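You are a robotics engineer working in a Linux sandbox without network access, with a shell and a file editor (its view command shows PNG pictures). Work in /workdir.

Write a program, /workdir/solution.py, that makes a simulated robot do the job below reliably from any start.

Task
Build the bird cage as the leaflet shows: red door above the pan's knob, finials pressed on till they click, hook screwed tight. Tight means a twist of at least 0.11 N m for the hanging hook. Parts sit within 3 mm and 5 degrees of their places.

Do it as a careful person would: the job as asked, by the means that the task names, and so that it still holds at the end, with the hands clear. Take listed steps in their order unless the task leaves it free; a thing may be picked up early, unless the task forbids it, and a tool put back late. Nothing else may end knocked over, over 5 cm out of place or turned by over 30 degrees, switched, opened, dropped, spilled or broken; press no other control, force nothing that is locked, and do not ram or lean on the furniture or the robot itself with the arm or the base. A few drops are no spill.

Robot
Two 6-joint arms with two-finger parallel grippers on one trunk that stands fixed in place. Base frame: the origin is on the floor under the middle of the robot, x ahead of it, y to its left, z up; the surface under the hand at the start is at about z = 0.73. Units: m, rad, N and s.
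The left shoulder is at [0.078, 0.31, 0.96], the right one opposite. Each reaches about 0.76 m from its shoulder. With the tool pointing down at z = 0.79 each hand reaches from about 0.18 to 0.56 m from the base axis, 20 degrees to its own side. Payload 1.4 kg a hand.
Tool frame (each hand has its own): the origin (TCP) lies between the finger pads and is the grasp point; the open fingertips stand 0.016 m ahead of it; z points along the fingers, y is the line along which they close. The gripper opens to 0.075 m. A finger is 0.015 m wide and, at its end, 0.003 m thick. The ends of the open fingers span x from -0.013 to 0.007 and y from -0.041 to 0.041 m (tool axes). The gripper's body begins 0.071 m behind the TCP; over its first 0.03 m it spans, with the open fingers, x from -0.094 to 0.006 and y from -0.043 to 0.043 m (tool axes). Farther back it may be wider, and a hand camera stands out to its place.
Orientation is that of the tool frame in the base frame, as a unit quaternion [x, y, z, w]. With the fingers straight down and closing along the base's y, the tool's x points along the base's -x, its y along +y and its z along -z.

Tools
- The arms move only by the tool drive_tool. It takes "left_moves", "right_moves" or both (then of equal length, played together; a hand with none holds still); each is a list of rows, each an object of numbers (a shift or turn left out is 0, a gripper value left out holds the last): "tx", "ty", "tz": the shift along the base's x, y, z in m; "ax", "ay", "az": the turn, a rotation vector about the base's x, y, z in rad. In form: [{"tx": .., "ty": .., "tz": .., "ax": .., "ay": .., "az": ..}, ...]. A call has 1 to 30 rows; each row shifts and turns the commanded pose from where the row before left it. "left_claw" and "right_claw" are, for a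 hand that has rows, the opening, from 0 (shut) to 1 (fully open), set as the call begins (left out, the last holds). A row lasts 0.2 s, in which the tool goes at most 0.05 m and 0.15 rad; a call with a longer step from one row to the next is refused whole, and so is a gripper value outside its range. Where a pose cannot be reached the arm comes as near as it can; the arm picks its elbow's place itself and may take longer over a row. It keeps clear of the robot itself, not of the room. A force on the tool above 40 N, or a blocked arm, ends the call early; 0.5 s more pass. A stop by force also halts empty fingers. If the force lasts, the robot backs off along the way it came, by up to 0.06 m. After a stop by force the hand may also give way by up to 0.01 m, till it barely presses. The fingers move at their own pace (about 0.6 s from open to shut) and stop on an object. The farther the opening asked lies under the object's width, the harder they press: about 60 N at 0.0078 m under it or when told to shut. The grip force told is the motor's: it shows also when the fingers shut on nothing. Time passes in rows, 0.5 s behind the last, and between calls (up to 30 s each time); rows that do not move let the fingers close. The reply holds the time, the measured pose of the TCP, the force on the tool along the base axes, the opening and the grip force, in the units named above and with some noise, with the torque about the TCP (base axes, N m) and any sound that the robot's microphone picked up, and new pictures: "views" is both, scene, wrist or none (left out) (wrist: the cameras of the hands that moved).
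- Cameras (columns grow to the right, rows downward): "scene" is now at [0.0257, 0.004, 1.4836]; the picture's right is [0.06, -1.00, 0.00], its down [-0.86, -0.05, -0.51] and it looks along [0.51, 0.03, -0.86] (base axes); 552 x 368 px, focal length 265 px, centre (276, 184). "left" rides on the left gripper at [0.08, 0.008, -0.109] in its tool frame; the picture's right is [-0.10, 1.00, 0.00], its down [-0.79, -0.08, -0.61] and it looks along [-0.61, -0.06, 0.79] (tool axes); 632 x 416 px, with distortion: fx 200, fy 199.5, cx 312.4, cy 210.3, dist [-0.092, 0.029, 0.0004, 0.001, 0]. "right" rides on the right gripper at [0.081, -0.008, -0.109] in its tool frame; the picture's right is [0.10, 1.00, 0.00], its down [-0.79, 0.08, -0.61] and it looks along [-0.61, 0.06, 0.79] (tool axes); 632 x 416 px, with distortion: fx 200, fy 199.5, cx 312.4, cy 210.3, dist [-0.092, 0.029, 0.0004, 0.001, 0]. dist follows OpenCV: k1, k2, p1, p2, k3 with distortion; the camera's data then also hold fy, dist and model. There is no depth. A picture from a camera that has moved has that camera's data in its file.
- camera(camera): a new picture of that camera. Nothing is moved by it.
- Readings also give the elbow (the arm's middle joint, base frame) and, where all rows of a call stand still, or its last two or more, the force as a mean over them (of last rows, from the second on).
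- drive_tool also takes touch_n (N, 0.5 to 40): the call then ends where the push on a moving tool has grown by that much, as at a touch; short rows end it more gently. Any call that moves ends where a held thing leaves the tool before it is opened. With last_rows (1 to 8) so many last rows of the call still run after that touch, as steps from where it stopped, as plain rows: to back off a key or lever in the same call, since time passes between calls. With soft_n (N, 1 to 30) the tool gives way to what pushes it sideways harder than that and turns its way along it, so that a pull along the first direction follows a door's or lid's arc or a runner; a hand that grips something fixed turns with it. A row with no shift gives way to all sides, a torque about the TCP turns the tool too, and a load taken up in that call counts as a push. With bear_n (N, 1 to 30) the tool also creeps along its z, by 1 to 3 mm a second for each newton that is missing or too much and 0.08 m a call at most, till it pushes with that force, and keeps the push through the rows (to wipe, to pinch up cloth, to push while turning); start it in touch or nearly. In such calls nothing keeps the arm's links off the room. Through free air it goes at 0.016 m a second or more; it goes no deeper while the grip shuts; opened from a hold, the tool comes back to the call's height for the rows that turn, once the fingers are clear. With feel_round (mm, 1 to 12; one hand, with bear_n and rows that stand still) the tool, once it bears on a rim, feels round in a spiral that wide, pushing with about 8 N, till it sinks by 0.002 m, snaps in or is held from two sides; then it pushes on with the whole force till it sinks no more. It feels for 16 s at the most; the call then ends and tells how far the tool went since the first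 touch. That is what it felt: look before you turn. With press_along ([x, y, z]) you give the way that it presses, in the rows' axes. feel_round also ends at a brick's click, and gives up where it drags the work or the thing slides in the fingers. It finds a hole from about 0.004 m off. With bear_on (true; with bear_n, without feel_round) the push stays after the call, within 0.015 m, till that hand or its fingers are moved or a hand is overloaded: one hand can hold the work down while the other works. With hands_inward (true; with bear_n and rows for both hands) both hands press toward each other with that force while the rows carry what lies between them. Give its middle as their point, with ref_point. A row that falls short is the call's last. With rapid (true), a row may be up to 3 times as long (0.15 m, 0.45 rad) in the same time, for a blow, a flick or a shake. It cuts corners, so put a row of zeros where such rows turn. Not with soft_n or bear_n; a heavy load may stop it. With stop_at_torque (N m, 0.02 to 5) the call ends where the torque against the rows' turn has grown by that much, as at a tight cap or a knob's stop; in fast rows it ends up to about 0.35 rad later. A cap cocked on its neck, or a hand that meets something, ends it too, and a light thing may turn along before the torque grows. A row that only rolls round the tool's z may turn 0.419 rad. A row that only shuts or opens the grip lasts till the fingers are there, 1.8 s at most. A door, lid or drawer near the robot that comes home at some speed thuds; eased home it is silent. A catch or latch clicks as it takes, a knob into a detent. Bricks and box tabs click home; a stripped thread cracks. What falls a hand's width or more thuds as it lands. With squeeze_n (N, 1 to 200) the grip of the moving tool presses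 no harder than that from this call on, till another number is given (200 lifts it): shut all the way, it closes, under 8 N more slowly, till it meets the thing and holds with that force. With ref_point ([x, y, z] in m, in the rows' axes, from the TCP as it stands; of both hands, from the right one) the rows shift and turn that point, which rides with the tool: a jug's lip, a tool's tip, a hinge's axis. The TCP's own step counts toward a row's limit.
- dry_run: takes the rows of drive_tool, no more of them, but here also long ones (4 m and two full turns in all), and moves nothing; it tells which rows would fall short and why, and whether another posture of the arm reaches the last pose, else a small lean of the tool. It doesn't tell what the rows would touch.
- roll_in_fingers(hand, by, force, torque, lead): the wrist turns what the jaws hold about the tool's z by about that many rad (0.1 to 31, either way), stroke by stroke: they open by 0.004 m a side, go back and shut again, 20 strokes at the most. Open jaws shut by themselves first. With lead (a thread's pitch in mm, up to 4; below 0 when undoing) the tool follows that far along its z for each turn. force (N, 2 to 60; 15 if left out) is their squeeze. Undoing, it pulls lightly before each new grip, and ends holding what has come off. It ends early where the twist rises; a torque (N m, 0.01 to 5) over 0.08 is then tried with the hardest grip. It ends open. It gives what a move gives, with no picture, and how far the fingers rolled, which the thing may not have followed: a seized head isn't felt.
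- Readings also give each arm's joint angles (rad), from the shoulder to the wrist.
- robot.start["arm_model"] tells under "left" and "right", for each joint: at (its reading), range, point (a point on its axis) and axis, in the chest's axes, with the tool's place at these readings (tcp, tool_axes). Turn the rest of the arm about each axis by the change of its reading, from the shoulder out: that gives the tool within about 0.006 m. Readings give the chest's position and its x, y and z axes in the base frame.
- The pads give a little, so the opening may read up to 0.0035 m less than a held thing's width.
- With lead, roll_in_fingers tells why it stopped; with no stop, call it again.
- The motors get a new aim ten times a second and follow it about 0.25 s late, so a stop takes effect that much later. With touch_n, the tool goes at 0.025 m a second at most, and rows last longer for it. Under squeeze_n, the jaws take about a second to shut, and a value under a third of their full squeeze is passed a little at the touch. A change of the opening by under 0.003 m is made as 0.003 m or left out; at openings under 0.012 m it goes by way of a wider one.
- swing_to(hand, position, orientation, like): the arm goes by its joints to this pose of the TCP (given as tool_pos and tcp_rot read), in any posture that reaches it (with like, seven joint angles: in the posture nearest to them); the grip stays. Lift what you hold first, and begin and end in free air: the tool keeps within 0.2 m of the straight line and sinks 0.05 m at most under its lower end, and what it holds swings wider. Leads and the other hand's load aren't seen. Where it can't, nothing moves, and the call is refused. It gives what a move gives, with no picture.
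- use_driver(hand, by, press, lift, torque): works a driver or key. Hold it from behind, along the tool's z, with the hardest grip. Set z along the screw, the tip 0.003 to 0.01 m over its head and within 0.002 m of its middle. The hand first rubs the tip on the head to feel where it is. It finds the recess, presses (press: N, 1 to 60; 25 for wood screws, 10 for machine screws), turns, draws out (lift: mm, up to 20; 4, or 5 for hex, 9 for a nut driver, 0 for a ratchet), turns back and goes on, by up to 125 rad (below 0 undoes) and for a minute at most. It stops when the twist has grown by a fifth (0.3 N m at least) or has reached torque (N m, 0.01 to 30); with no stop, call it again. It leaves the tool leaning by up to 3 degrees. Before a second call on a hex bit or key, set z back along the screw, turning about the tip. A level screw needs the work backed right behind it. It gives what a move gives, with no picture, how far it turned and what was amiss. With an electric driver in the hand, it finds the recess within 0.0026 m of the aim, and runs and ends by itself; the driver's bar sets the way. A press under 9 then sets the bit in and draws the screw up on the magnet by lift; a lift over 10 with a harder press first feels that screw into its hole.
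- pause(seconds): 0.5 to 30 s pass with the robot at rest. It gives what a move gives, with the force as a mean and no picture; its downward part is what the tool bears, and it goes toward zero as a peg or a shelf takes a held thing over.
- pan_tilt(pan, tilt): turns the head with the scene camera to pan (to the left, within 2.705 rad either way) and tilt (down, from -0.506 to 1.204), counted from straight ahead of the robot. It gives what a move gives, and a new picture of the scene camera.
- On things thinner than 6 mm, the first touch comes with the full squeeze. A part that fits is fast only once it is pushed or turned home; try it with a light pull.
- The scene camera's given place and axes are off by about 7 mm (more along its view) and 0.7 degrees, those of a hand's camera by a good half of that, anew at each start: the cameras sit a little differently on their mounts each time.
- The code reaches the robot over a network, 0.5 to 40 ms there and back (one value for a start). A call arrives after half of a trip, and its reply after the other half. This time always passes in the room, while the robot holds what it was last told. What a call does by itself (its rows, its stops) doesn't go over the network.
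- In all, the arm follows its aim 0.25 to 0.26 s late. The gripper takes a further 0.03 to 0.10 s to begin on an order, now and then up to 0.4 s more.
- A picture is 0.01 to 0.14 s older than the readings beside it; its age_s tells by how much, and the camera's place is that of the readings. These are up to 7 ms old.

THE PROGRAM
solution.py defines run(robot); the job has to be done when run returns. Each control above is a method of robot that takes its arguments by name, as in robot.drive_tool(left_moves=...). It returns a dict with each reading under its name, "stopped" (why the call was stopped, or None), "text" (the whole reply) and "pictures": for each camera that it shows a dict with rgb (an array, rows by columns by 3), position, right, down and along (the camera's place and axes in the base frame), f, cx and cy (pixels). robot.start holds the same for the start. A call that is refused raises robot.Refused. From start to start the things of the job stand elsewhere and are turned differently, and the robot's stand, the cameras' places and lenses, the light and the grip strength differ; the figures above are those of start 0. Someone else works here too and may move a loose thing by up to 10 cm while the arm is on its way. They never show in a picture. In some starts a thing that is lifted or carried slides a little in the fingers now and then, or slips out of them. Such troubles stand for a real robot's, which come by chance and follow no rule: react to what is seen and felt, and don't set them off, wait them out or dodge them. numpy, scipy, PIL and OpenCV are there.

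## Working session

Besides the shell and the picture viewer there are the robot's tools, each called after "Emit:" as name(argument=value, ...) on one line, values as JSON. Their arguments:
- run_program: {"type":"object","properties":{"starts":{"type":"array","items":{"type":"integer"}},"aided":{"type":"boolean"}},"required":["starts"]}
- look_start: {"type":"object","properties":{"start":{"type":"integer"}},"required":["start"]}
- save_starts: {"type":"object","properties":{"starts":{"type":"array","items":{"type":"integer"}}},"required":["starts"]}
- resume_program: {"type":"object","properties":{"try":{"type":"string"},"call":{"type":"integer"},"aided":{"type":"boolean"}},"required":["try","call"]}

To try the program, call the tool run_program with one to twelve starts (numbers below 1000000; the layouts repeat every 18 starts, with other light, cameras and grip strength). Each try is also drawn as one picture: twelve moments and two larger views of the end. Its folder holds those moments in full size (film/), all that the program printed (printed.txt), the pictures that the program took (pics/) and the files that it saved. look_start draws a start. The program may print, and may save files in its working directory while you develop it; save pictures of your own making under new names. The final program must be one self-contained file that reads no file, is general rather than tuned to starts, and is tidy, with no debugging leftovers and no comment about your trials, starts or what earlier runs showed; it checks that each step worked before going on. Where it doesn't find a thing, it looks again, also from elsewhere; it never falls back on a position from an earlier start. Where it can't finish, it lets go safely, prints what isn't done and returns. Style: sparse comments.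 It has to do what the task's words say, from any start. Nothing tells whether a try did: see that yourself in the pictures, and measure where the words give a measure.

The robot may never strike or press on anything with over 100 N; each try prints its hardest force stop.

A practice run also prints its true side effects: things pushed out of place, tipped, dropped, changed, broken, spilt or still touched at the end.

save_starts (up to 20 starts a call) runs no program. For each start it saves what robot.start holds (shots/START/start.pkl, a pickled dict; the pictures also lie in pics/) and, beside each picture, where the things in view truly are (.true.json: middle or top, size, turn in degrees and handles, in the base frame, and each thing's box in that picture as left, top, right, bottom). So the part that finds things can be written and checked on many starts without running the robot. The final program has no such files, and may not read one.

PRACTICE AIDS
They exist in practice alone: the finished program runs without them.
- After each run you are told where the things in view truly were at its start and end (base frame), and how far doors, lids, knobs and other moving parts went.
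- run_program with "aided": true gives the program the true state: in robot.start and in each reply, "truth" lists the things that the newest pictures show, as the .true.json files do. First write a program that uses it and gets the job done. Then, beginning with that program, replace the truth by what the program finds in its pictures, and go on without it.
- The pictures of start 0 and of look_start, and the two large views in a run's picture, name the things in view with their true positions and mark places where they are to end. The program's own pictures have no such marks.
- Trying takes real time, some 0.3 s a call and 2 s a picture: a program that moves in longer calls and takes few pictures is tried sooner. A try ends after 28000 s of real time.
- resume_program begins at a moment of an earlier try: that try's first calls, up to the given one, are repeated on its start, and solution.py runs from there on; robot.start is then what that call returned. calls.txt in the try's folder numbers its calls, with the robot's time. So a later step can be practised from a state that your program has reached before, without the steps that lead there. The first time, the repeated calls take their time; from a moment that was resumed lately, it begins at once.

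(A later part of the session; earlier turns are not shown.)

```bash
cd /workdir && ls -la . src dev && wc -l src/*.py && cat solution.py && cat dev/cfg.txt && cat dev/alldry.py dev/ad.sh dev/why.py
```

```text
.:
total 40
drwxr-xr-x  9 agent agent 4096 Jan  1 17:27 .
drwxr-xr-x 22 root  root  4096 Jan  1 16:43 ..
drwxr-xr-x  3 agent agent 4096 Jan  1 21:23 dev
drwxr-xr-x  2 agent agent 4096 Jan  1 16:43 pics
drwxr-xr-x 27 agent agent 4096 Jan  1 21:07 runs
drwxr-xr-x 20 agent agent 4096 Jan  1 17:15 shots
-rw-r--r--  1 agent agent  614 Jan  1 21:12 solution.py
drwxr-xr-x  2 agent agent 4096 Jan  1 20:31 src
drwxr-xr-x  3 agent agent 4096 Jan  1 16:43 start0
drwxr-xr-x  2 agent agent 4096 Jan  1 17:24 v

dev:
total 316
drwxr-xr-x 3 agent agent   4096 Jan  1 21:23 .
drwxr-xr-x 9 agent agent   4096 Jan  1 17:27 ..
drwxr-xr-x 2 agent agent   4096 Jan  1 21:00 __pycache__
-rw-r--r-- 1 agent agent    179 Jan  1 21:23 ad.sh
-rw-r--r-- 1 agent agent    880 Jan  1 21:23 alldry.py
-rw-r--r-- 1 agent agent   2206 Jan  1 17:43 armfit.py
-rw-r--r-- 1 agent agent   1937 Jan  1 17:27 ba0.py
-rw-r--r-- 1 agent agent   1198 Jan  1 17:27 ba1.py
-rw-r--r-- 1 agent agent   3752 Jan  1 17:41 ba2.py
-rw-r--r-- 1 agent agent  19073 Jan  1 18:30 ba3.pkl
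-rw-r--r-- 1 agent agent    505 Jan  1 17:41 bashow.py
-rw-r--r-- 1 agent agent    179 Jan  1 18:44 build.py
-rw-r--r-- 1 agent agent     39 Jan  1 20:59 cfg.txt
-rw-r--r-- 1 agent agent 116379 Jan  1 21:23 core.py
-rw-r--r-- 1 agent agent    651 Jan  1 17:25 crops.py
-rw-r--r-- 1 agent agent    309 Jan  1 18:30 dims.py
-rw-r--r-- 1 agent agent   1724 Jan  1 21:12 dry.py
-rw-r--r-- 1 agent agent   2853 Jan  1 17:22 ex.py
-rw-r--r-- 1 agent agent   1323 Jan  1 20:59 exp.py
-rw-r--r-- 1 agent agent   2866 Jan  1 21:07 fake.py
-rw-r--r-- 1 agent agent   1506 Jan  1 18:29 feas.py
-rw-r--r-- 1 agent agent    402 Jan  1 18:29 feas2.py
-rw-r--r-- 1 agent agent   1218 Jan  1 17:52 finger0.py
-rw-r--r-- 1 agent agent   3859 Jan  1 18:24 finger1.py
-rw-r--r-- 1 agent agent   2841 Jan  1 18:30 fit_small.py
-rw-r--r-- 1 agent agent   1109 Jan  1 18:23 fric.py
-rw-r--r-- 1 agent agent   1335 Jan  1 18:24 fric2.py
-rw-r--r-- 1 agent agent   3999 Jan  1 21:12 harness.py
-rw-r--r-- 1 agent agent   2342 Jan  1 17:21 kin0.py
-rw-r--r-- 1 agent agent   2644 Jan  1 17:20 leaf.py
-rw-r--r-- 1 agent agent   4577 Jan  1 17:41 models0.py
-rw-r--r-- 1 agent agent    617 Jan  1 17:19 mont.py
-rw-r--r-- 1 agent agent   1366 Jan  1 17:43 ortho.py
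-rw-r--r-- 1 agent agent   1148 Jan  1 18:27 ortho2.py
-rw-r--r-- 1 agent agent    418 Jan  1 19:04 ov.py
-rw-r--r-- 1 agent agent    461 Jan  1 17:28 pick.py
-rw-r--r-- 1 agent agent    638 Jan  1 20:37 raw.py
-rw-r--r-- 1 agent agent    559 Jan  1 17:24 show.py
-rw-r--r-- 1 agent agent    760 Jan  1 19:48 stiff.py
-rw-r--r-- 1 agent agent    374 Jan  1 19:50 sub.py
-rw-r--r-- 1 agent agent   1597 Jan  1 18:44 t.py
-rw-r--r-- 1 agent agent   1617 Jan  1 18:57 te.py
-rw-r--r-- 1 agent agent   1517 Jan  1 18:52 tf.py
-rw-r--r-- 1 agent agent    134 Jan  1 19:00 tp.py
-rw-r--r-- 1 agent agent   1177 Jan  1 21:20 why.py
-rw-r--r-- 1 agent agent    990 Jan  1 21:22 x1.py

src:
total 140
drwxr-xr-x 2 agent agent  4096 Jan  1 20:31 .
drwxr-xr-x 9 agent agent  4096 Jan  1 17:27 ..
-rw-r--r-- 1 agent agent  5319 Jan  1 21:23 a_geo.py
-rw-r--r-- 1 agent agent 10192 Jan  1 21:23 b_parts.py
-rw-r--r-- 1 agent agent 11853 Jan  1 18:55 c_view.py
-rw-r--r-- 1 agent agent  4429 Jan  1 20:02 d_arm.py
-rw-r--r-- 1 agent agent 11835 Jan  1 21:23 e_world.py
-rw-r--r-- 1 agent agent  8062 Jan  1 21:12 f_find.py
-rw-r--r-- 1 agent agent  9520 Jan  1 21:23 g_plan.py
-rw-r--r-- 1 agent agent  6199 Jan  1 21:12 h_hand.py
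-rw-r--r-- 1 agent agent  7097 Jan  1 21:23 i_grip.py
-rw-r--r-- 1 agent agent 16243 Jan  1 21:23 j_work.py
-rw-r--r-- 1 agent agent 25630 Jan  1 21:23 k_job.py
   182 src/a_geo.py
   188 src/b_parts.py
   238 src/c_view.py
    88 src/d_arm.py
   272 src/e_world.py
   135 src/f_find.py
   173 src/g_plan.py
   141 src/h_hand.py
   119 src/i_grip.py
   337 src/j_work.py
   533 src/k_job.py
  2406 total
import sys
sys.path.insert(0,'/workdir/dev')
from harness import *
CFG=eval(open('/workdir/dev/cfg.txt').read())
def run(robot):
    job=begin(robot,CFG.get('resume'))
    try:
        if CFG.get('exp'):
            exec(open('/workdir/dev/exp.py').read(),globals()); return experiment(job)
        for k,(name,step) in enumerate(job.steps()):
            if k<getattr(job,'k',0): continue
            if k>=CFG.get('stop',99): break
            job.k=k; job.attempt(step); job.k=k+1; checkpoint(job,f'step {k} done')
    except Exception:
        log(traceback.format_exc()); print(traceback.format_exc()[-400:])
dict(exp=1,resume=('017_start22',680))
import sys; sys.path.insert(0,'/workdir/dev')
from dry import *
for s in eval(sys.argv[1]):
    job=load('fake',s); out=[]; core.log=lambda *a:out.append(a); t=time.time()
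    import io,contextlib
    try:
        with contextlib.redirect_stdout(io.StringIO()): go(job,int(sys.argv[2]) if len(sys.argv)>2 else 99)
        res='ok'
    except Trouble as e: res=f'FAIL step {job.k}: {e}'
    B=job.one(BASE).pose
    fits=[a for a in out if a[0]=='fit']
    print(s,res,'%.0fs'%(time.time()-t),'base',(B[:2,3]*1000).round(),round(yaw_of(B)),'ease %.2f'%job.ease_of_work(B,[]),'slides',sum(a[0]=='slid' for a in out),'picks',len(fits),'early' if fits[1][1]=='grate' and min(i for i,a in enumerate(out) if a is fits[1])<max(i for i,a in enumerate(out) if a[0]=='slid') else '','relays',sum(a[0]=='relay' for a in out),'low',[(a[1],float(a[3])) for a in fits if a[3]<-0.2],flush=True)
(python3 dev/alldry.py "$1[0::2]" $2 > /tmp/a.txt 2>&1 &  sleep 3; python3 dev/alldry.py "$1[1::2]" $2 > /tmp/b.txt 2>&1; wait); cat /tmp/a.txt /tmp/b.txt | cut -c1-220 | sort -n
import sys; sys.path.insert(0,'/workdir/dev')
from dry import *
import io,contextlib
def blame(space,q):
    out=[]; ob=space.obstacles; ot=space.other
    for o in ob:
        space.obstacles=[o]; space.other=None; g=space.clearance(q)[0]
        if g<0.02: out.append((o[0].name,round(g*1000,1)))
    space.obstacles=[]; space.other=ot; out.append(('arm/table',round(space.clearance(q)[0]*1000,1))); space.obstacles=ob; return out
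_path=Space.path
def path(self,a,b,**k):
    r=_path(self,a,b,**k)
    if r is None: print('NO PATH',self.arm.side,'from',self.arm.chain.tool(a)[:3,3]*1000,np.round(a,2).tolist(),blame(self,a),'to',self.arm.chain.tool(b)[:3,3]*1000,np.round(b,2).tolist(),blame(self,b),file=sys.stderr)
    return r
Space.path=path
if __name__=='__main__':
  for s in eval(sys.argv[1]):
    job=load('fake',s); out=[]; core.log=lambda *a:out.append(a)
    try:
        with contextlib.redirect_stdout(io.StringIO()): go(job)
    except Trouble as e:
        print(s,job.k,e,[a for a in out if a[0]=='fit'][-1],[f.name for f in traceback.extract_tb(e.__traceback__)][2:])
        open(f'/workdir/runs/fake/ck/{100+s}.pkl','wb').write(Dump.dumps((job,0,'fail')))
```

```bash
cd /workdir && cat src/k_job.py
```

```text
# ---------------------------------------------------------------- the job

CORNERS = [(x, y) for y in (70, -70) for x in (90, -90)]
PAN_SEAT = at(0, -12.2, 7.2)
BOSS_TOP, STUD_TOP, PITCH = 46.8, 57.8, 1.0
TIGHT = 0.25
SEATS = {
    GRATE: [at(0, 0, 38)],
    CUP: [at(40 * s, 0, 45) for s in SIGNS],
    POST: [at(x, y, 14.2) for x, y in CORNERS],
    SHORT: [at(90 * s, 0, 45.8, 90 * s) for s in SIGNS],
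    PERCH: [at(0, 28 * s, 137.1) for s in (1, -1)],
    LONG: [at(0, 70, 45.8)],
    DOOR: [at(0, -70, 45.8)],
    ROOF: [at(0, 0, 186.8)],
    FINIAL: [at(x, y, 195) for x, y in CORNERS],
    HOOK: [at(0, 0, 233.6)],
}


class WayIn:
    """How a part is led into its opening, one corner first. Sizes in mm, angles in degrees."""

    def __init__(self, corner, depth, lean=(0, 0), back=(0, 0), dip=2, above=5):
        self.corners = QUARTERS * np.r_[corner, 0] * MM
        self.lean, self.back = np.radians(np.r_[lean, 0]), np.r_[back, 0] * MM
        self.depth, self.dip, self.above = np.multiply((depth, dip, above), MM)

    def pose(self, corner, height, back, lean):
        """The part in the frame of its seat."""
        side = np.sign(corner)
        return pose(rot(lean * np.cross(UP, side * self.lean)), corner - back * side * self.back + (self.depth + height) * UP) @ shift(*-corner)


WAYS_IN = {
    GRATE: WayIn((76.2, 58.2), 7.8, (2.5, 3), (2, 2), 3),
    CUP: WayIn((11, 11), 9, (8.5, 8.5), (1.2, 1.2), 3),
    POST: WayIn((5.9, 5.9), 31.6, (9, 9), (2, 2), 2),
    SHORT: WayIn((63.5, 2.9), 139.7, (1.5, 10), (1, 1.5), 2),
    LONG: WayIn((83.5, 2.9), 139.7, (1.2, 10), (1, 1.5), 2),
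    DOOR: WayIn((83.5, 2.9), 139.7, (1.2, 10), (1, 1.5), 2),
    ROOF: WayIn((90, 70), 20.4),
    FINIAL: WayIn((1, 1), 12.2),
}


def level(M):
    return pose(rz(yaw_of(M)), M[:3, 3])


def pan_drawn(out, up=0):
    return at(0, -out, up) @ PAN_SEAT


class Job(Worker):
    onlooker = screwing = None

    # ---- base and pan

    def pickups(self):
        """For the parts that are taken from beside the standing cage: balls that cover the hand at each good grip."""
        found = []
        for thing in self.world.of_kind(PERCH, ROOF):
            grips = self.grips[thing.kind]
            balls, sources = hand_balls(grips.opening), [(None, [thing.pose, moved(thing.pose, grips.lift * UP)])]
            tools = [[thing.pose @ moved(c.pose, d * c.away) for d in (0, 0.05)]
                     for hand in self.hands.values() for c in choices(hand, thing, grips, [], sources, enough=8)]
            if tools:
                found.append((np.array([[apply(T, balls[:, :3]) for T in pair] for pair in tools]), balls[:, 3]))
        return found

    def ease_of_work(self, B, pickups):
        """How far the joints stay from their limits, and the hands from the cage, while it is built at B."""
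        left, right = (self.hands[side].arm for side in ('left', 'right'))

        def rooms(arm, kind, seats, G):
            T = np.array([B @ seat @ G for seat in seats])
            return np.minimum(*(joint_room(arm.reach(moved(T, h * UP))) for h in (0, self.grips[kind].entry + 0.025)))

        def room(arm, kind, seats, heading=None):
            grips = self.grips[kind]
            return rooms(arm, kind, seats, grips.poses if heading is None else grips.poses[grips.frames[:, 0, 0] * heading > 0.5]).max()

        found = [room(left, POST, [seat]) for seat in SEATS[POST]] + [room(left, k, SEATS[k]) for k in (LONG, DOOR)]
        found += [room(right, FINIAL, [seat]) for seat in SEATS[FINIAL]] + [room(right, ROOF, SEATS[ROOF])]
        found += [max(min(room(left, SHORT, [a], 1), room(right, SHORT, [b], -1)) for a, b in (SEATS[SHORT], SEATS[SHORT][::-1]))]
        swing = rooms(right, HOOK, [SEATS[HOOK][0] @ pose(rz(a)) for a in range(0, 360, 10)], self.grips[HOOK].poses[:3])
        found += [0.15 + np.minimum(swing, np.roll(swing, 13, 0)).max()]
        for P, radii in pickups:
            gaps = CAGE.distance(apply(inv(B), P.reshape(-1, 3))).reshape(P.shape[:-1]) - radii
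            found.append(0.1 + 30 * min(gaps.min((1, 2)).max(), 0.02))
        return min(found) + 0.3 * np.mean(np.minimum(found, 0.4))

    def slide_base(self, route):
        """Grips a wall of the base and slides it over the table, as far along a route as one grip allows."""
        base, world = self.one(BASE), self.world
        for count in range(len(route), 0, -1):
            if choice := choose(self.free_hands(), base, self.grips[BASE], [base.pose], [(None, route[:count][::-1])]):
                break
        else:
            raise Trouble('no hand can slide the base')
        hand = choice.hand
        self.park(self.other(hand))
        self.take(base, choice)
        try:
            for X in route[:count] + route[count - 1:count]:
                hand.line(X @ inv(level(base.pose)) @ hand.aimed, step=0.008, force=0 * UP)
                world.shake(base, spread(1, 1, 0.5, 0.7, 0.7, 1.5), choice.frame)
                world.tie(base, world.table, inv(world.table.pose) @ level(base.pose), spread(99, 99, 99, 0.2, 0.2, 99))
                hand.look(base)
                log('slid', mmdeg(untwist(inv(X) @ base.pose)), hand.force)
                if np.linalg.norm((hand.aimed - hand.pose)[:3, 3]) > 0.03:
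                    raise Trouble('the base is stuck')
        finally:
            hand.line(hand.pose, force=0 * UP)
            place = level(inv(world.table.pose) @ base.pose)
            world.put(base, world.table, moved(place, -place[2, 3] * UP), spread(3, 3, 0.2, 0.1, 0.1, 2))
            hand.open(choice.grips.opening)
            self.withdraw(choice)
        hand.look(*(t for t in world.things if t.rides_on(base)))
        self.expect(base)

    def pan_has_way(self, B, floor):
        """Whether the pan could be slid into a base that stands at B."""
        poses = np.array([B @ pan_drawn(out) for out in (34, 95, 158)])
        reach = max(joint_room(hand.arm.reach(poses[:, None] @ self.grips[PAN].poses)).min(0).max() for hand in self.hands.values())
        return reach > 0.12 and floor.room(np.concatenate([apply(X, PAN.points) for X in poses])) > 0.006

    def turn_base(self):
        """Makes the base's slot face free table."""
        base = self.one(BASE)
        for _ in range(5):
            lane, floor = Floor(self.world, base, self.front, [self.one(PAN)]), Floor(self.world, base, self.front)
            if abs(wrap(yaw_of(base.pose) + 90)) < 20 and self.pan_has_way(base.pose, lane):
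                return
            nodes = (node for _, node in floor.explore() if floor.nodes[node, 3] == 270 and self.pan_has_way(floor.pose(node), lane))
            node = next(nodes, None)
            if node is None:
                break
            self.slide_base(floor.route(node))
        raise Trouble('there is no room to slide the pan in')

    def bring_base_near(self):
        """Slides the base to where both hands can work on it. If the grate lies in the way, one hand takes it early."""
        base, grate, pickups = self.one(BASE), self.one(GRATE), self.pickups()

        @cache
        def ease(x, y, z, yaw):
            fair = x < 0.5 and abs(y) < 0.09 and abs(yaw - 270) < 10
            return self.ease_of_work(pose(rz(yaw), (x, y, TABLE_Z)), pickups) if fair else -9

        def best(*ignored):
            floor = Floor(self.world, base, self.front, ignored)
            eases = [(ease(*floor.nodes[node] * (1, 1, 0, 1)) - 2e-5 * effort, node) for effort, node in floor.explore()]
            return *max(eases, default=(-9, 0)), floor

        for _ in range(5):
            (gain, node, floor), (more, other, wider) = best(), best(grate)
            log('work pose', floor.nodes[node] * 1000, round(gain, 2), round(more, 2), round(self.ease_of_work(base.pose, pickups), 2))
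            if more > gain + 0.08 and gain < 0.45:
                self.park(self.fetch(grate, self.targets(GRATE, SEATS[GRATE][0], wider.pose(other))).hand)
            elif gain > self.ease_of_work(base.pose, pickups) + 0.04:
                self.slide_base(floor.route(node))
            else:
                break
        if self.ease_of_work(base.pose, pickups) < 0.1:
            raise Trouble('the base cannot be brought within reach')

    def fit_pan(self):
        base, pan = self.one(BASE), self.one(PAN)
        if not pan.in_hand:
            self.turn_base()
        choice = self.fetch(pan, [(PAN_SEAT, [base.pose @ pan_drawn(*p) for p in ((34, 1), (95, 2), (158, 3), (158, 30))])])
        hand = choice.hand

        def tool(out, up):
            return base.pose @ pan_drawn(out, up) @ inv(pan.local)

        hand.travel(tool(158, 30))
        hand.look(pan, base)
        self.expect(base)
        for _ in range(4):
            for out in (152, 146):
                hand.line(tool(out, 3))
                hand.look(pan, base)
            for out, up in ((110, 2), (34, 1)):
                hand.line(tool(out, up), step=0.005, touch_n=6)
                hand.look(pan, base)
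                off = self.off_seat(pan, pan_drawn(out))
                log('pan off', mmdeg(off))
                if abs(off[1]) > 0.015:
                    break
            else:
                self.let_go(pan, choice, base)
                return hand.look(base, pan)
            hand.line(tool(156, 3), step=0.006)
        raise Trouble('the pan does not go into its slot')

    def push_pan(self):
        """Pushes the pan home by its knob with shut fingers."""
        base, pan, world = self.one(BASE), self.one(PAN), self.world
        poke = Grips(PAN, [((0, -106, 9), range(0, 360, 30))], (0, 15, 30, 45), 15, 6, 0, 0, 0, gap=0)
        choice = choose(self.free_hands(), pan, poke, [pan.pose], [(None, [base.pose @ pan_drawn(-10)])])
        if choice is None:
            raise Trouble("no hand reaches the pan's knob")
        hand = choice.hand
        self.park(self.other(hand))
        hand.travel(pan.pose @ moved(choice.pose, 0.04 * choice.away), width=0)
        hand.look(base, pan)
        hand.line(pan.pose @ choice.pose, step=0.008)
        gap = PAN.distance(apply(inv(pan.pose) @ hand.pose, hand_balls(0)[:, :3])).min()
        inward = base.pose[:3, 1]
        hand.line(moved(hand.pose, (gap - self.off_seat(pan, PAN_SEAT)[1] + 0.004) * inward), step=0.004, touch_n=6)
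        world.shake(base, spread(2, 3, 0, 0, 0, 1))
        world.put(pan, base, PAN_SEAT, spread(1, 3, 0.3, 0.2, 0.2, 0.7))
        hand.line(moved(hand.pose, -0.01 * inward), moved(hand.pose, 0.05 * UP - 0.025 * inward))
        hand.look(base, pan)
        log('pan off', mmdeg(self.off_seat(pan, PAN_SEAT)), mmdeg(world.doubt(pan, base)))
        if pan.fit < 0.3 or self.off_seat(pan, PAN_SEAT)[1] < -0.002:
            raise Trouble('the pan is not home')
        pan.seated = base.seated = True

    # ---- parts that go in from above

    def off_seat(self, thing, seat):
        """Shift and turn of a part from its seat, in the axes of the base."""
        M = inv(self.one(BASE).pose) @ thing.pose
        return np.r_[M[:3, 3] - seat[:3, 3], rotvec(M[:3, :3] @ seat[:3, :3].T)]

    def look(self, hand, thing):
        for eye in (hand, self.onlooker):
            if eye:
                eye.look(self.one(BASE), thing)

    @staticmethod
    def targets(kind, seat, B):
        depth = WAYS_IN[kind].depth
        return [(seat @ turn, [moved(B @ seat @ turn, h * UP) for h in (0, depth / 2, depth + 0.03)]) for turn in kind.symmetries()]

    def fit(self, thing, seat):
        base, way = self.one(BASE), WAYS_IN[thing.kind]
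        choice = self.fetch(thing, self.targets(thing.kind, seat, base.pose), push=30 * (thing.kind is FINIAL))
        hand, seat = choice.hand, choice.seat

        def tool(height):
            return base.pose @ shift(0, 0, height) @ seat @ inv(thing.local)

        hand.travel(tool(way.depth + 0.03))
        self.look(hand, thing)
        if thing.kind in (SHORT, LONG, DOOR):
            self.call_onlooker(thing, choice)
        checkpoint(self, 'hover')
        for corner in (self.corners(thing, choice) * 6)[:6]:
            if self.lean_in(thing, choice, corner):
                hand.line(tool(0), step=0.005, force=-1.0 * UP, touch_n=5)
                self.look(hand, thing)
                log('down', mmdeg(self.off_seat(thing, seat)))
                if self.press(thing, choice) if thing.kind is FINIAL else self.off_seat(thing, seat)[2] < 0.003:
                    return self.release(thing, choice, seat)
            hand.line(tool(way.depth + 0.008), step=0.005)
        raise Trouble(f'the {thing.kind.name} does not go in')

    def call_onlooker(self, thing, choice):
        """A hand sees its own panel only edge-on, so the other hand's camera watches the grooves."""
        hand, onlooker, way = choice.hand, self.other(choice.hand), WAYS_IN[thing.kind]
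        seat = self.one(BASE).pose @ choice.seat
        poses = [seat @ way.pose(corner, h, 0, lean) for corner in way.corners[:2] for h, lean in ((0, 1), (-way.depth, 0))]
        postures = [q for q in hand.arm.reach(np.array(poses) @ inv(thing.local)) if joint_room(q) > 0]
        if self.view(onlooker, apply(seat, way.corners + (way.depth + 0.01) * UP), 0.21, 20, seat[:3, 1], postures):
            self.onlooker = onlooker
            onlooker.look(thing, self.one(BASE))

    def corners(self, thing, choice):
        """Corners of a part that it can be led in with, the easiest first."""
        way, hand, base = WAYS_IN[thing.kind], choice.hand, self.one(BASE)
        space, found = Space(self.world, hand.arm, choice.grips.opening, [thing], np.zeros((0, 3))), []
        for corner in way.corners:
            Q = hand.arm.reach(np.array([base.pose @ choice.seat @ way.pose(corner, h, 0, 1) @ inv(thing.local) for h in (0.01, -0.004)]))
            if joint_room(Q).min() > 0.03:
                found.append((min(joint_room(Q).min(), 0.2) + 20 * min(space.clearance(Q).min(), 0.008), corner))
        return [corner for _, corner in sorted(found, key=lambda f: -f[0])]

    def lean_in(self, thing, choice, corner):
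        """Dips one corner of the part into the opening, slides it to the wall and sets the part upright."""
        base, hand, way = self.one(BASE), choice.hand, WAYS_IN[thing.kind]

        def tool(*state):
            return base.pose @ choice.seat @ way.pose(corner, *state) @ inv(thing.local)

        def lean_on(down, sideways, *states):
            force = (base.pose @ choice.seat)[:3, :3] @ unit(np.sign(corner) * way.back) * sideways - down * UP
            hand.line(*(tool(*state) for state in states), step=0.003, force=force, point=apply(thing.local, corner * (corner[0] < 0.05, 1, 1)))

        def tell(tag):
            M = inv(choice.seat) @ inv(base.pose) @ thing.pose
            p = (apply(M, corner) - corner - way.depth * UP) * 1000 * (np.sign(corner) + UP)
            log('  ', tag, p, np.degrees(rotvec(M[:3, :3])), hand.force)

        hand.line(tool(way.above, 1, 1), step=0.008)
        self.look(hand, thing)
        tell('hover %s' % np.sign(corner[:2]))
        lean_on(0.5, 0, (0.002, 1, 1), (-way.dip, 1, 1))
        tell('dip')
        if way.lean.any():
            lean_on(0.9, 0.7, (-way.dip, 0, 1))
            tell('slid')
            lean_on(1.6, 0.3, *[(-way.dip - 0.004 * t, 0, 1 - t) for t in (1 / 3, 2 / 3, 1)])
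            tell('up')
        lean_on(1, 0, (-way.dip - 0.004, 0, 0))
        self.look(hand, thing)
        tell('seen')
        lowest = inv(choice.seat) @ inv(base.pose) @ thing.pose
        return apply(lowest, way.corners)[:, 2].max() < way.depth - 0.002

    def press(self, thing, choice):
        """Pushes a finial down harder and harder; True once it is heard to snap on."""
        hand = choice.hand
        self.rig.heard, T = '', hand.pose
        for push in range(8, 33, 4):
            hand.line(T, force=-push * UP)
            if snapped := re.search('heard:.*(snap|click)', self.rig.heard):
                break
        hand.line(T, force=0 * UP)
        log('  pressed', push, bool(snapped), mmdeg(self.off_seat(thing, choice.seat)))
        return bool(snapped)

    def release(self, thing, choice, seat):
        base = self.one(BASE)
        self.let_go(thing, choice, base)
        self.look(choice.hand, thing)
        off = self.off_seat(thing, seat)
        log('seated', thing.kind.name, mmdeg(off), mmdeg(self.world.doubt(thing, base)))
        if thing.kind is not FINIAL:
            self.expect(thing)
            if (np.abs(off) > spread(5, 5, 4, 5, 5, 5 if thing.kind.turns else 180)).any():
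                raise Trouble(f'the {thing.kind.name} does not sit right')
        self.world.tie(thing, base, seat, spread(0.8, 0.8, 0.8, 0.7, 0.7, 1))
        thing.seated = True

    def fit_perch(self, thing, seat):
        """A perch is lowered past the top rails at an angle, then turned square over its cradles."""
        base = self.one(BASE)
        ways = [[shift(0, 0, h) @ seat for h in (0, 0.018)] + [at(0, 0, z, yaw) for z in (156, 185, 230)] for yaw in (-20, 20)]
        choice = self.fetch(thing, [([X @ turn for X in way], [base.pose @ X @ turn for X in way]) for way in ways for turn in PERCH.symmetries()])
        hand, way = choice.hand, choice.seat

        def tool(X):
            return base.pose @ X @ inv(thing.local)

        hand.travel(tool(way[4]))
        hand.look(thing, base)
        for _ in range(3):
            for X in (shift(0, 0, 0.012) @ way[3], way[2], way[1]):
                hand.line(tool(X), step=0.005, touch_n=5)
                hand.look(thing, base)
                log('perch', mmdeg(self.off_seat(thing, X)))
            hand.line(tool(way[0]), step=0.004, force=-0.7 * UP)
            hand.look(thing, base)
            off = self.off_seat(thing, way[0])
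            log('down', mmdeg(off))
            if off[2] + 0.08 * abs(off[4]) < 0.004:
                return self.release(thing, choice, way[0])
            hand.line(*map(tool, way[1:]), step=0.005)
        raise Trouble('the perch does not drop into its cradles')

    # ---- the hook

    def fit_hook(self, thing, seat):
        base = self.one(BASE)
        if thing.parent is not self.one(ROOF):
            starts = [seat @ at(0, 0, 11, yaw) for yaw in range(0, 360, 15)]
            targets = [(X, [base.pose @ X @ at(0, 0, h, yaw) for h, yaw in ((0, 0), (30, 0), (0, -60), (0, -120))]) for X in starts]
            self.screwing = self.fetch(thing, targets)
            self.start_thread(thing, self.screwing)
        self.screw_down(thing, self.screwing)
        self.withdraw(self.screwing)
        thing.seated = True

    def start_thread(self, thing, choice):
        """Sets the nut on the stud and turns it under a light push until it has sunk onto the thread."""
        roof, hand = self.one(ROOF), choice.hand
        yaw = yaw_of(inv(roof.pose) @ self.one(BASE).pose @ choice.seat)

        def tool(height, turn):
            return roof.pose @ at(0, 0, height, yaw - turn) @ inv(thing.local)

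        hand.travel(tool(STUD_TOP + 30, 0))
        hand.look(thing, roof)
        checkpoint(self, 'hover')
        for _ in range(5):
            hand.line(tool(STUD_TOP + 5, 0), step=0.008)
            hand.look(thing, roof)
            hand.line(tool(STUD_TOP - 1, 0), step=0.003, force=-1.0 * UP)
            hand.line(*(tool(STUD_TOP - 3, turn) for turn in range(20, 121, 20)), force=-1.5 * UP)
            hand.look(thing, roof)
            M = inv(roof.pose) @ thing.pose
            log('thread', M[:3, 3] * 1000)
            if M[2, 3] < (STUD_TOP - 2) * MM and np.linalg.norm(M[:2, 3]) < 0.004:
                hand.line(hand.pose, force=0 * UP)
                self.world.put(thing, roof, at(0, 0, M[2, 3] / MM, yaw_of(M)), spread(0.2, 0.2, 0.7, 0.2, 0.2, 3))
                return hand.open(choice.grips.opening)
            hand.line(*(tool(STUD_TOP + 5, turn) for turn in (120, 60)))
        raise Trouble('the hook does not go onto its stud')

    def screw_down(self, thing, choice):
        """Turns the nut in strokes, taking it each time with its ring along the fingers, until it is tight."""
        roof, hand, world = self.one(ROOF), choice.hand, self.world
        G = shift(*choice.frame[:3, 3]) @ inv(choice.frame) @ choice.pose

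        def tool(heading):
            return roof.pose @ at(0, 0, thing.local[2, 3] / MM, heading) @ G

        def heading():
            return middle + wrap(yaw_of(inv(roof.pose) @ hand.pose @ inv(G)) - middle)

        def arc(end):
            return [tool(a) for a in np.linspace(heading(), end, 8)[1:]]

        middle = yaw_of(inv(roof.pose) @ self.one(BASE).pose @ choice.seat @ choice.frame) - 60
        headings = middle + np.arange(-100, 101, 5)
        headings = headings[joint_room(hand.arm.reach(np.array([tool(a) for a in headings]))) > 0.06]
        if np.linalg.norm((hand.pose - tool(heading()))[:3, 3]) > 0.01:
            hand.travel(moved(tool(middle), 0.07 * UP), width=choice.grips.opening)
            hand.line(tool(middle), step=0.008)
        snug = False
        for _ in range(60):
            hand.look(roof)
            log('screw', thing.local[:3, 3] * 1000, round(yaw_of(thing.local)), thing.fit, snug)
            if thing.fit < 0.3:
                thing.astray = True
                raise Trouble('the hook has come off its stud')
            hand.line(*arc(headings[np.abs(wrap(headings - yaw_of(thing.local), 180)) < 33][-1]), turn=0.13)
            hand.shut(200 if snug else 20)
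            start, twist = heading(), 0.0
            if snug:
                for k, end in enumerate(np.arange(start - 2, max(start - 32, headings[0]), -2)):
                    hand.line(tool(end), force=0 * UP)
                    twist = hand.torque[2]
                    log('  twist', k, twist)
                    if twist > TIGHT or (k > 3 and twist < 0.05):
                        break
                snug = twist >= 0.05
            else:
                push = 1.5 if thing.local[2, 3] > (STUD_TOP - 5) * MM else 0
                snug = not hand.line(*arc(headings[0]), turn=0.1, force=-push * UP, stop_at_torque=0.11)
            hand.line(hand.pose, force=0 * UP)
            turned = start - heading()
            thing.local = thing.local @ at(0, 0, -PITCH * turned / 360, -turned)
            world.shake(thing, spread(0, 0, 0.2, 0, 0, 8))
            hand.open(choice.grips.opening)
            if twist > TIGHT:
                hand.look(roof)
                log('tight', thing.local[:3, 3] * 1000, twist)
                if thing.local[2, 3] < (BOSS_TOP + 2) * MM:
                    return hand.line(*arc(middle), turn=0.13)
                raise Trouble('the hook binds before it is down')
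        raise Trouble('the hook does not get tight')

    # ---- the whole job

    def fit_next(self, kind, seat):
        """Fits the part of this kind that is already in hand, else the loose one nearest to the middle."""
        self.onlooker = None
        loose = [t for t in self.world.of_kind(kind) if not t.seated]
        thing = min(loose, key=lambda t: (t.home is None, abs(t.pose[1, 3])))
        {PERCH: self.fit_perch, HOOK: self.fit_hook}.get(kind, self.fit)(thing, seat)

    def inspect(self):
        """A last look at the pan, the one part that nothing holds in its place."""
        base, pan = self.one(BASE), self.one(PAN)
        self.world.shake(pan, spread(0, 2, 0, 0, 0, 0))
        for hand in self.hands.values():
            self.park(hand)
        for hand in self.hands.values():
            if self.view(hand, apply(pan.pose, PAN.centres[-2:]), 0.2, 40):
                hand.look(base, pan)
                self.park(hand)
                break
        log('last pan', mmdeg(self.off_seat(pan, PAN_SEAT)), pan.fit)
        if self.off_seat(pan, PAN_SEAT)[1] < -0.002:
            self.push_pan()
            for hand in self.hands.values():
                self.park(hand)

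    def steps(self):
        yield 'finding the kit', self.survey
        yield 'the pan', self.fit_pan
        yield 'bringing the base within reach', self.bring_base_near
        yield 'pushing the pan home', self.push_pan
        for kind, seats in SEATS.items():
            for k, seat in enumerate(seats):
                yield f'{kind.name} {k + 1} of {len(seats)}', partial(self.fit_next, kind, seat)
        yield 'the last check', self.inspect

    def attempt(self, step):
        for tries_left in range(3, -1, -1):
            try:
                if tries_left < 3:
                    self.recover()
                return step()
            except Trouble as trouble:
                log('TROUBLE', trouble)
                checkpoint(self, 'trouble')
                if not tries_left:
                    raise

    def give_up(self):
        """Puts back what the hands hold and takes them clear."""
        for hand in self.hands.values():
            with suppress(Trouble):
                if hand.held:
                    self.set_down(hand.held, hand.choice, *hand.held.home)
            with suppress(Trouble):
                if hand.held:
                    hand.line(moved(hand.pose, (TABLE_Z - hand.held.pose[2, 3]) * UP), step=0.005, touch_n=3)
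            with suppress(Trouble):
                hand.open(OPEN_WIDTH)
                self.park(hand)


def run(robot):
    job = Job(robot)
    steps = list(job.steps())
    for k, (_, step) in enumerate(steps):
        try:
            job.attempt(step)
        except Trouble as trouble:
            job.give_up()
            print(f'Stopped: {trouble}. Not done: ' + ', '.join(name for name, _ in steps[k:]))
            return
    print('The bird cage is built.')
```

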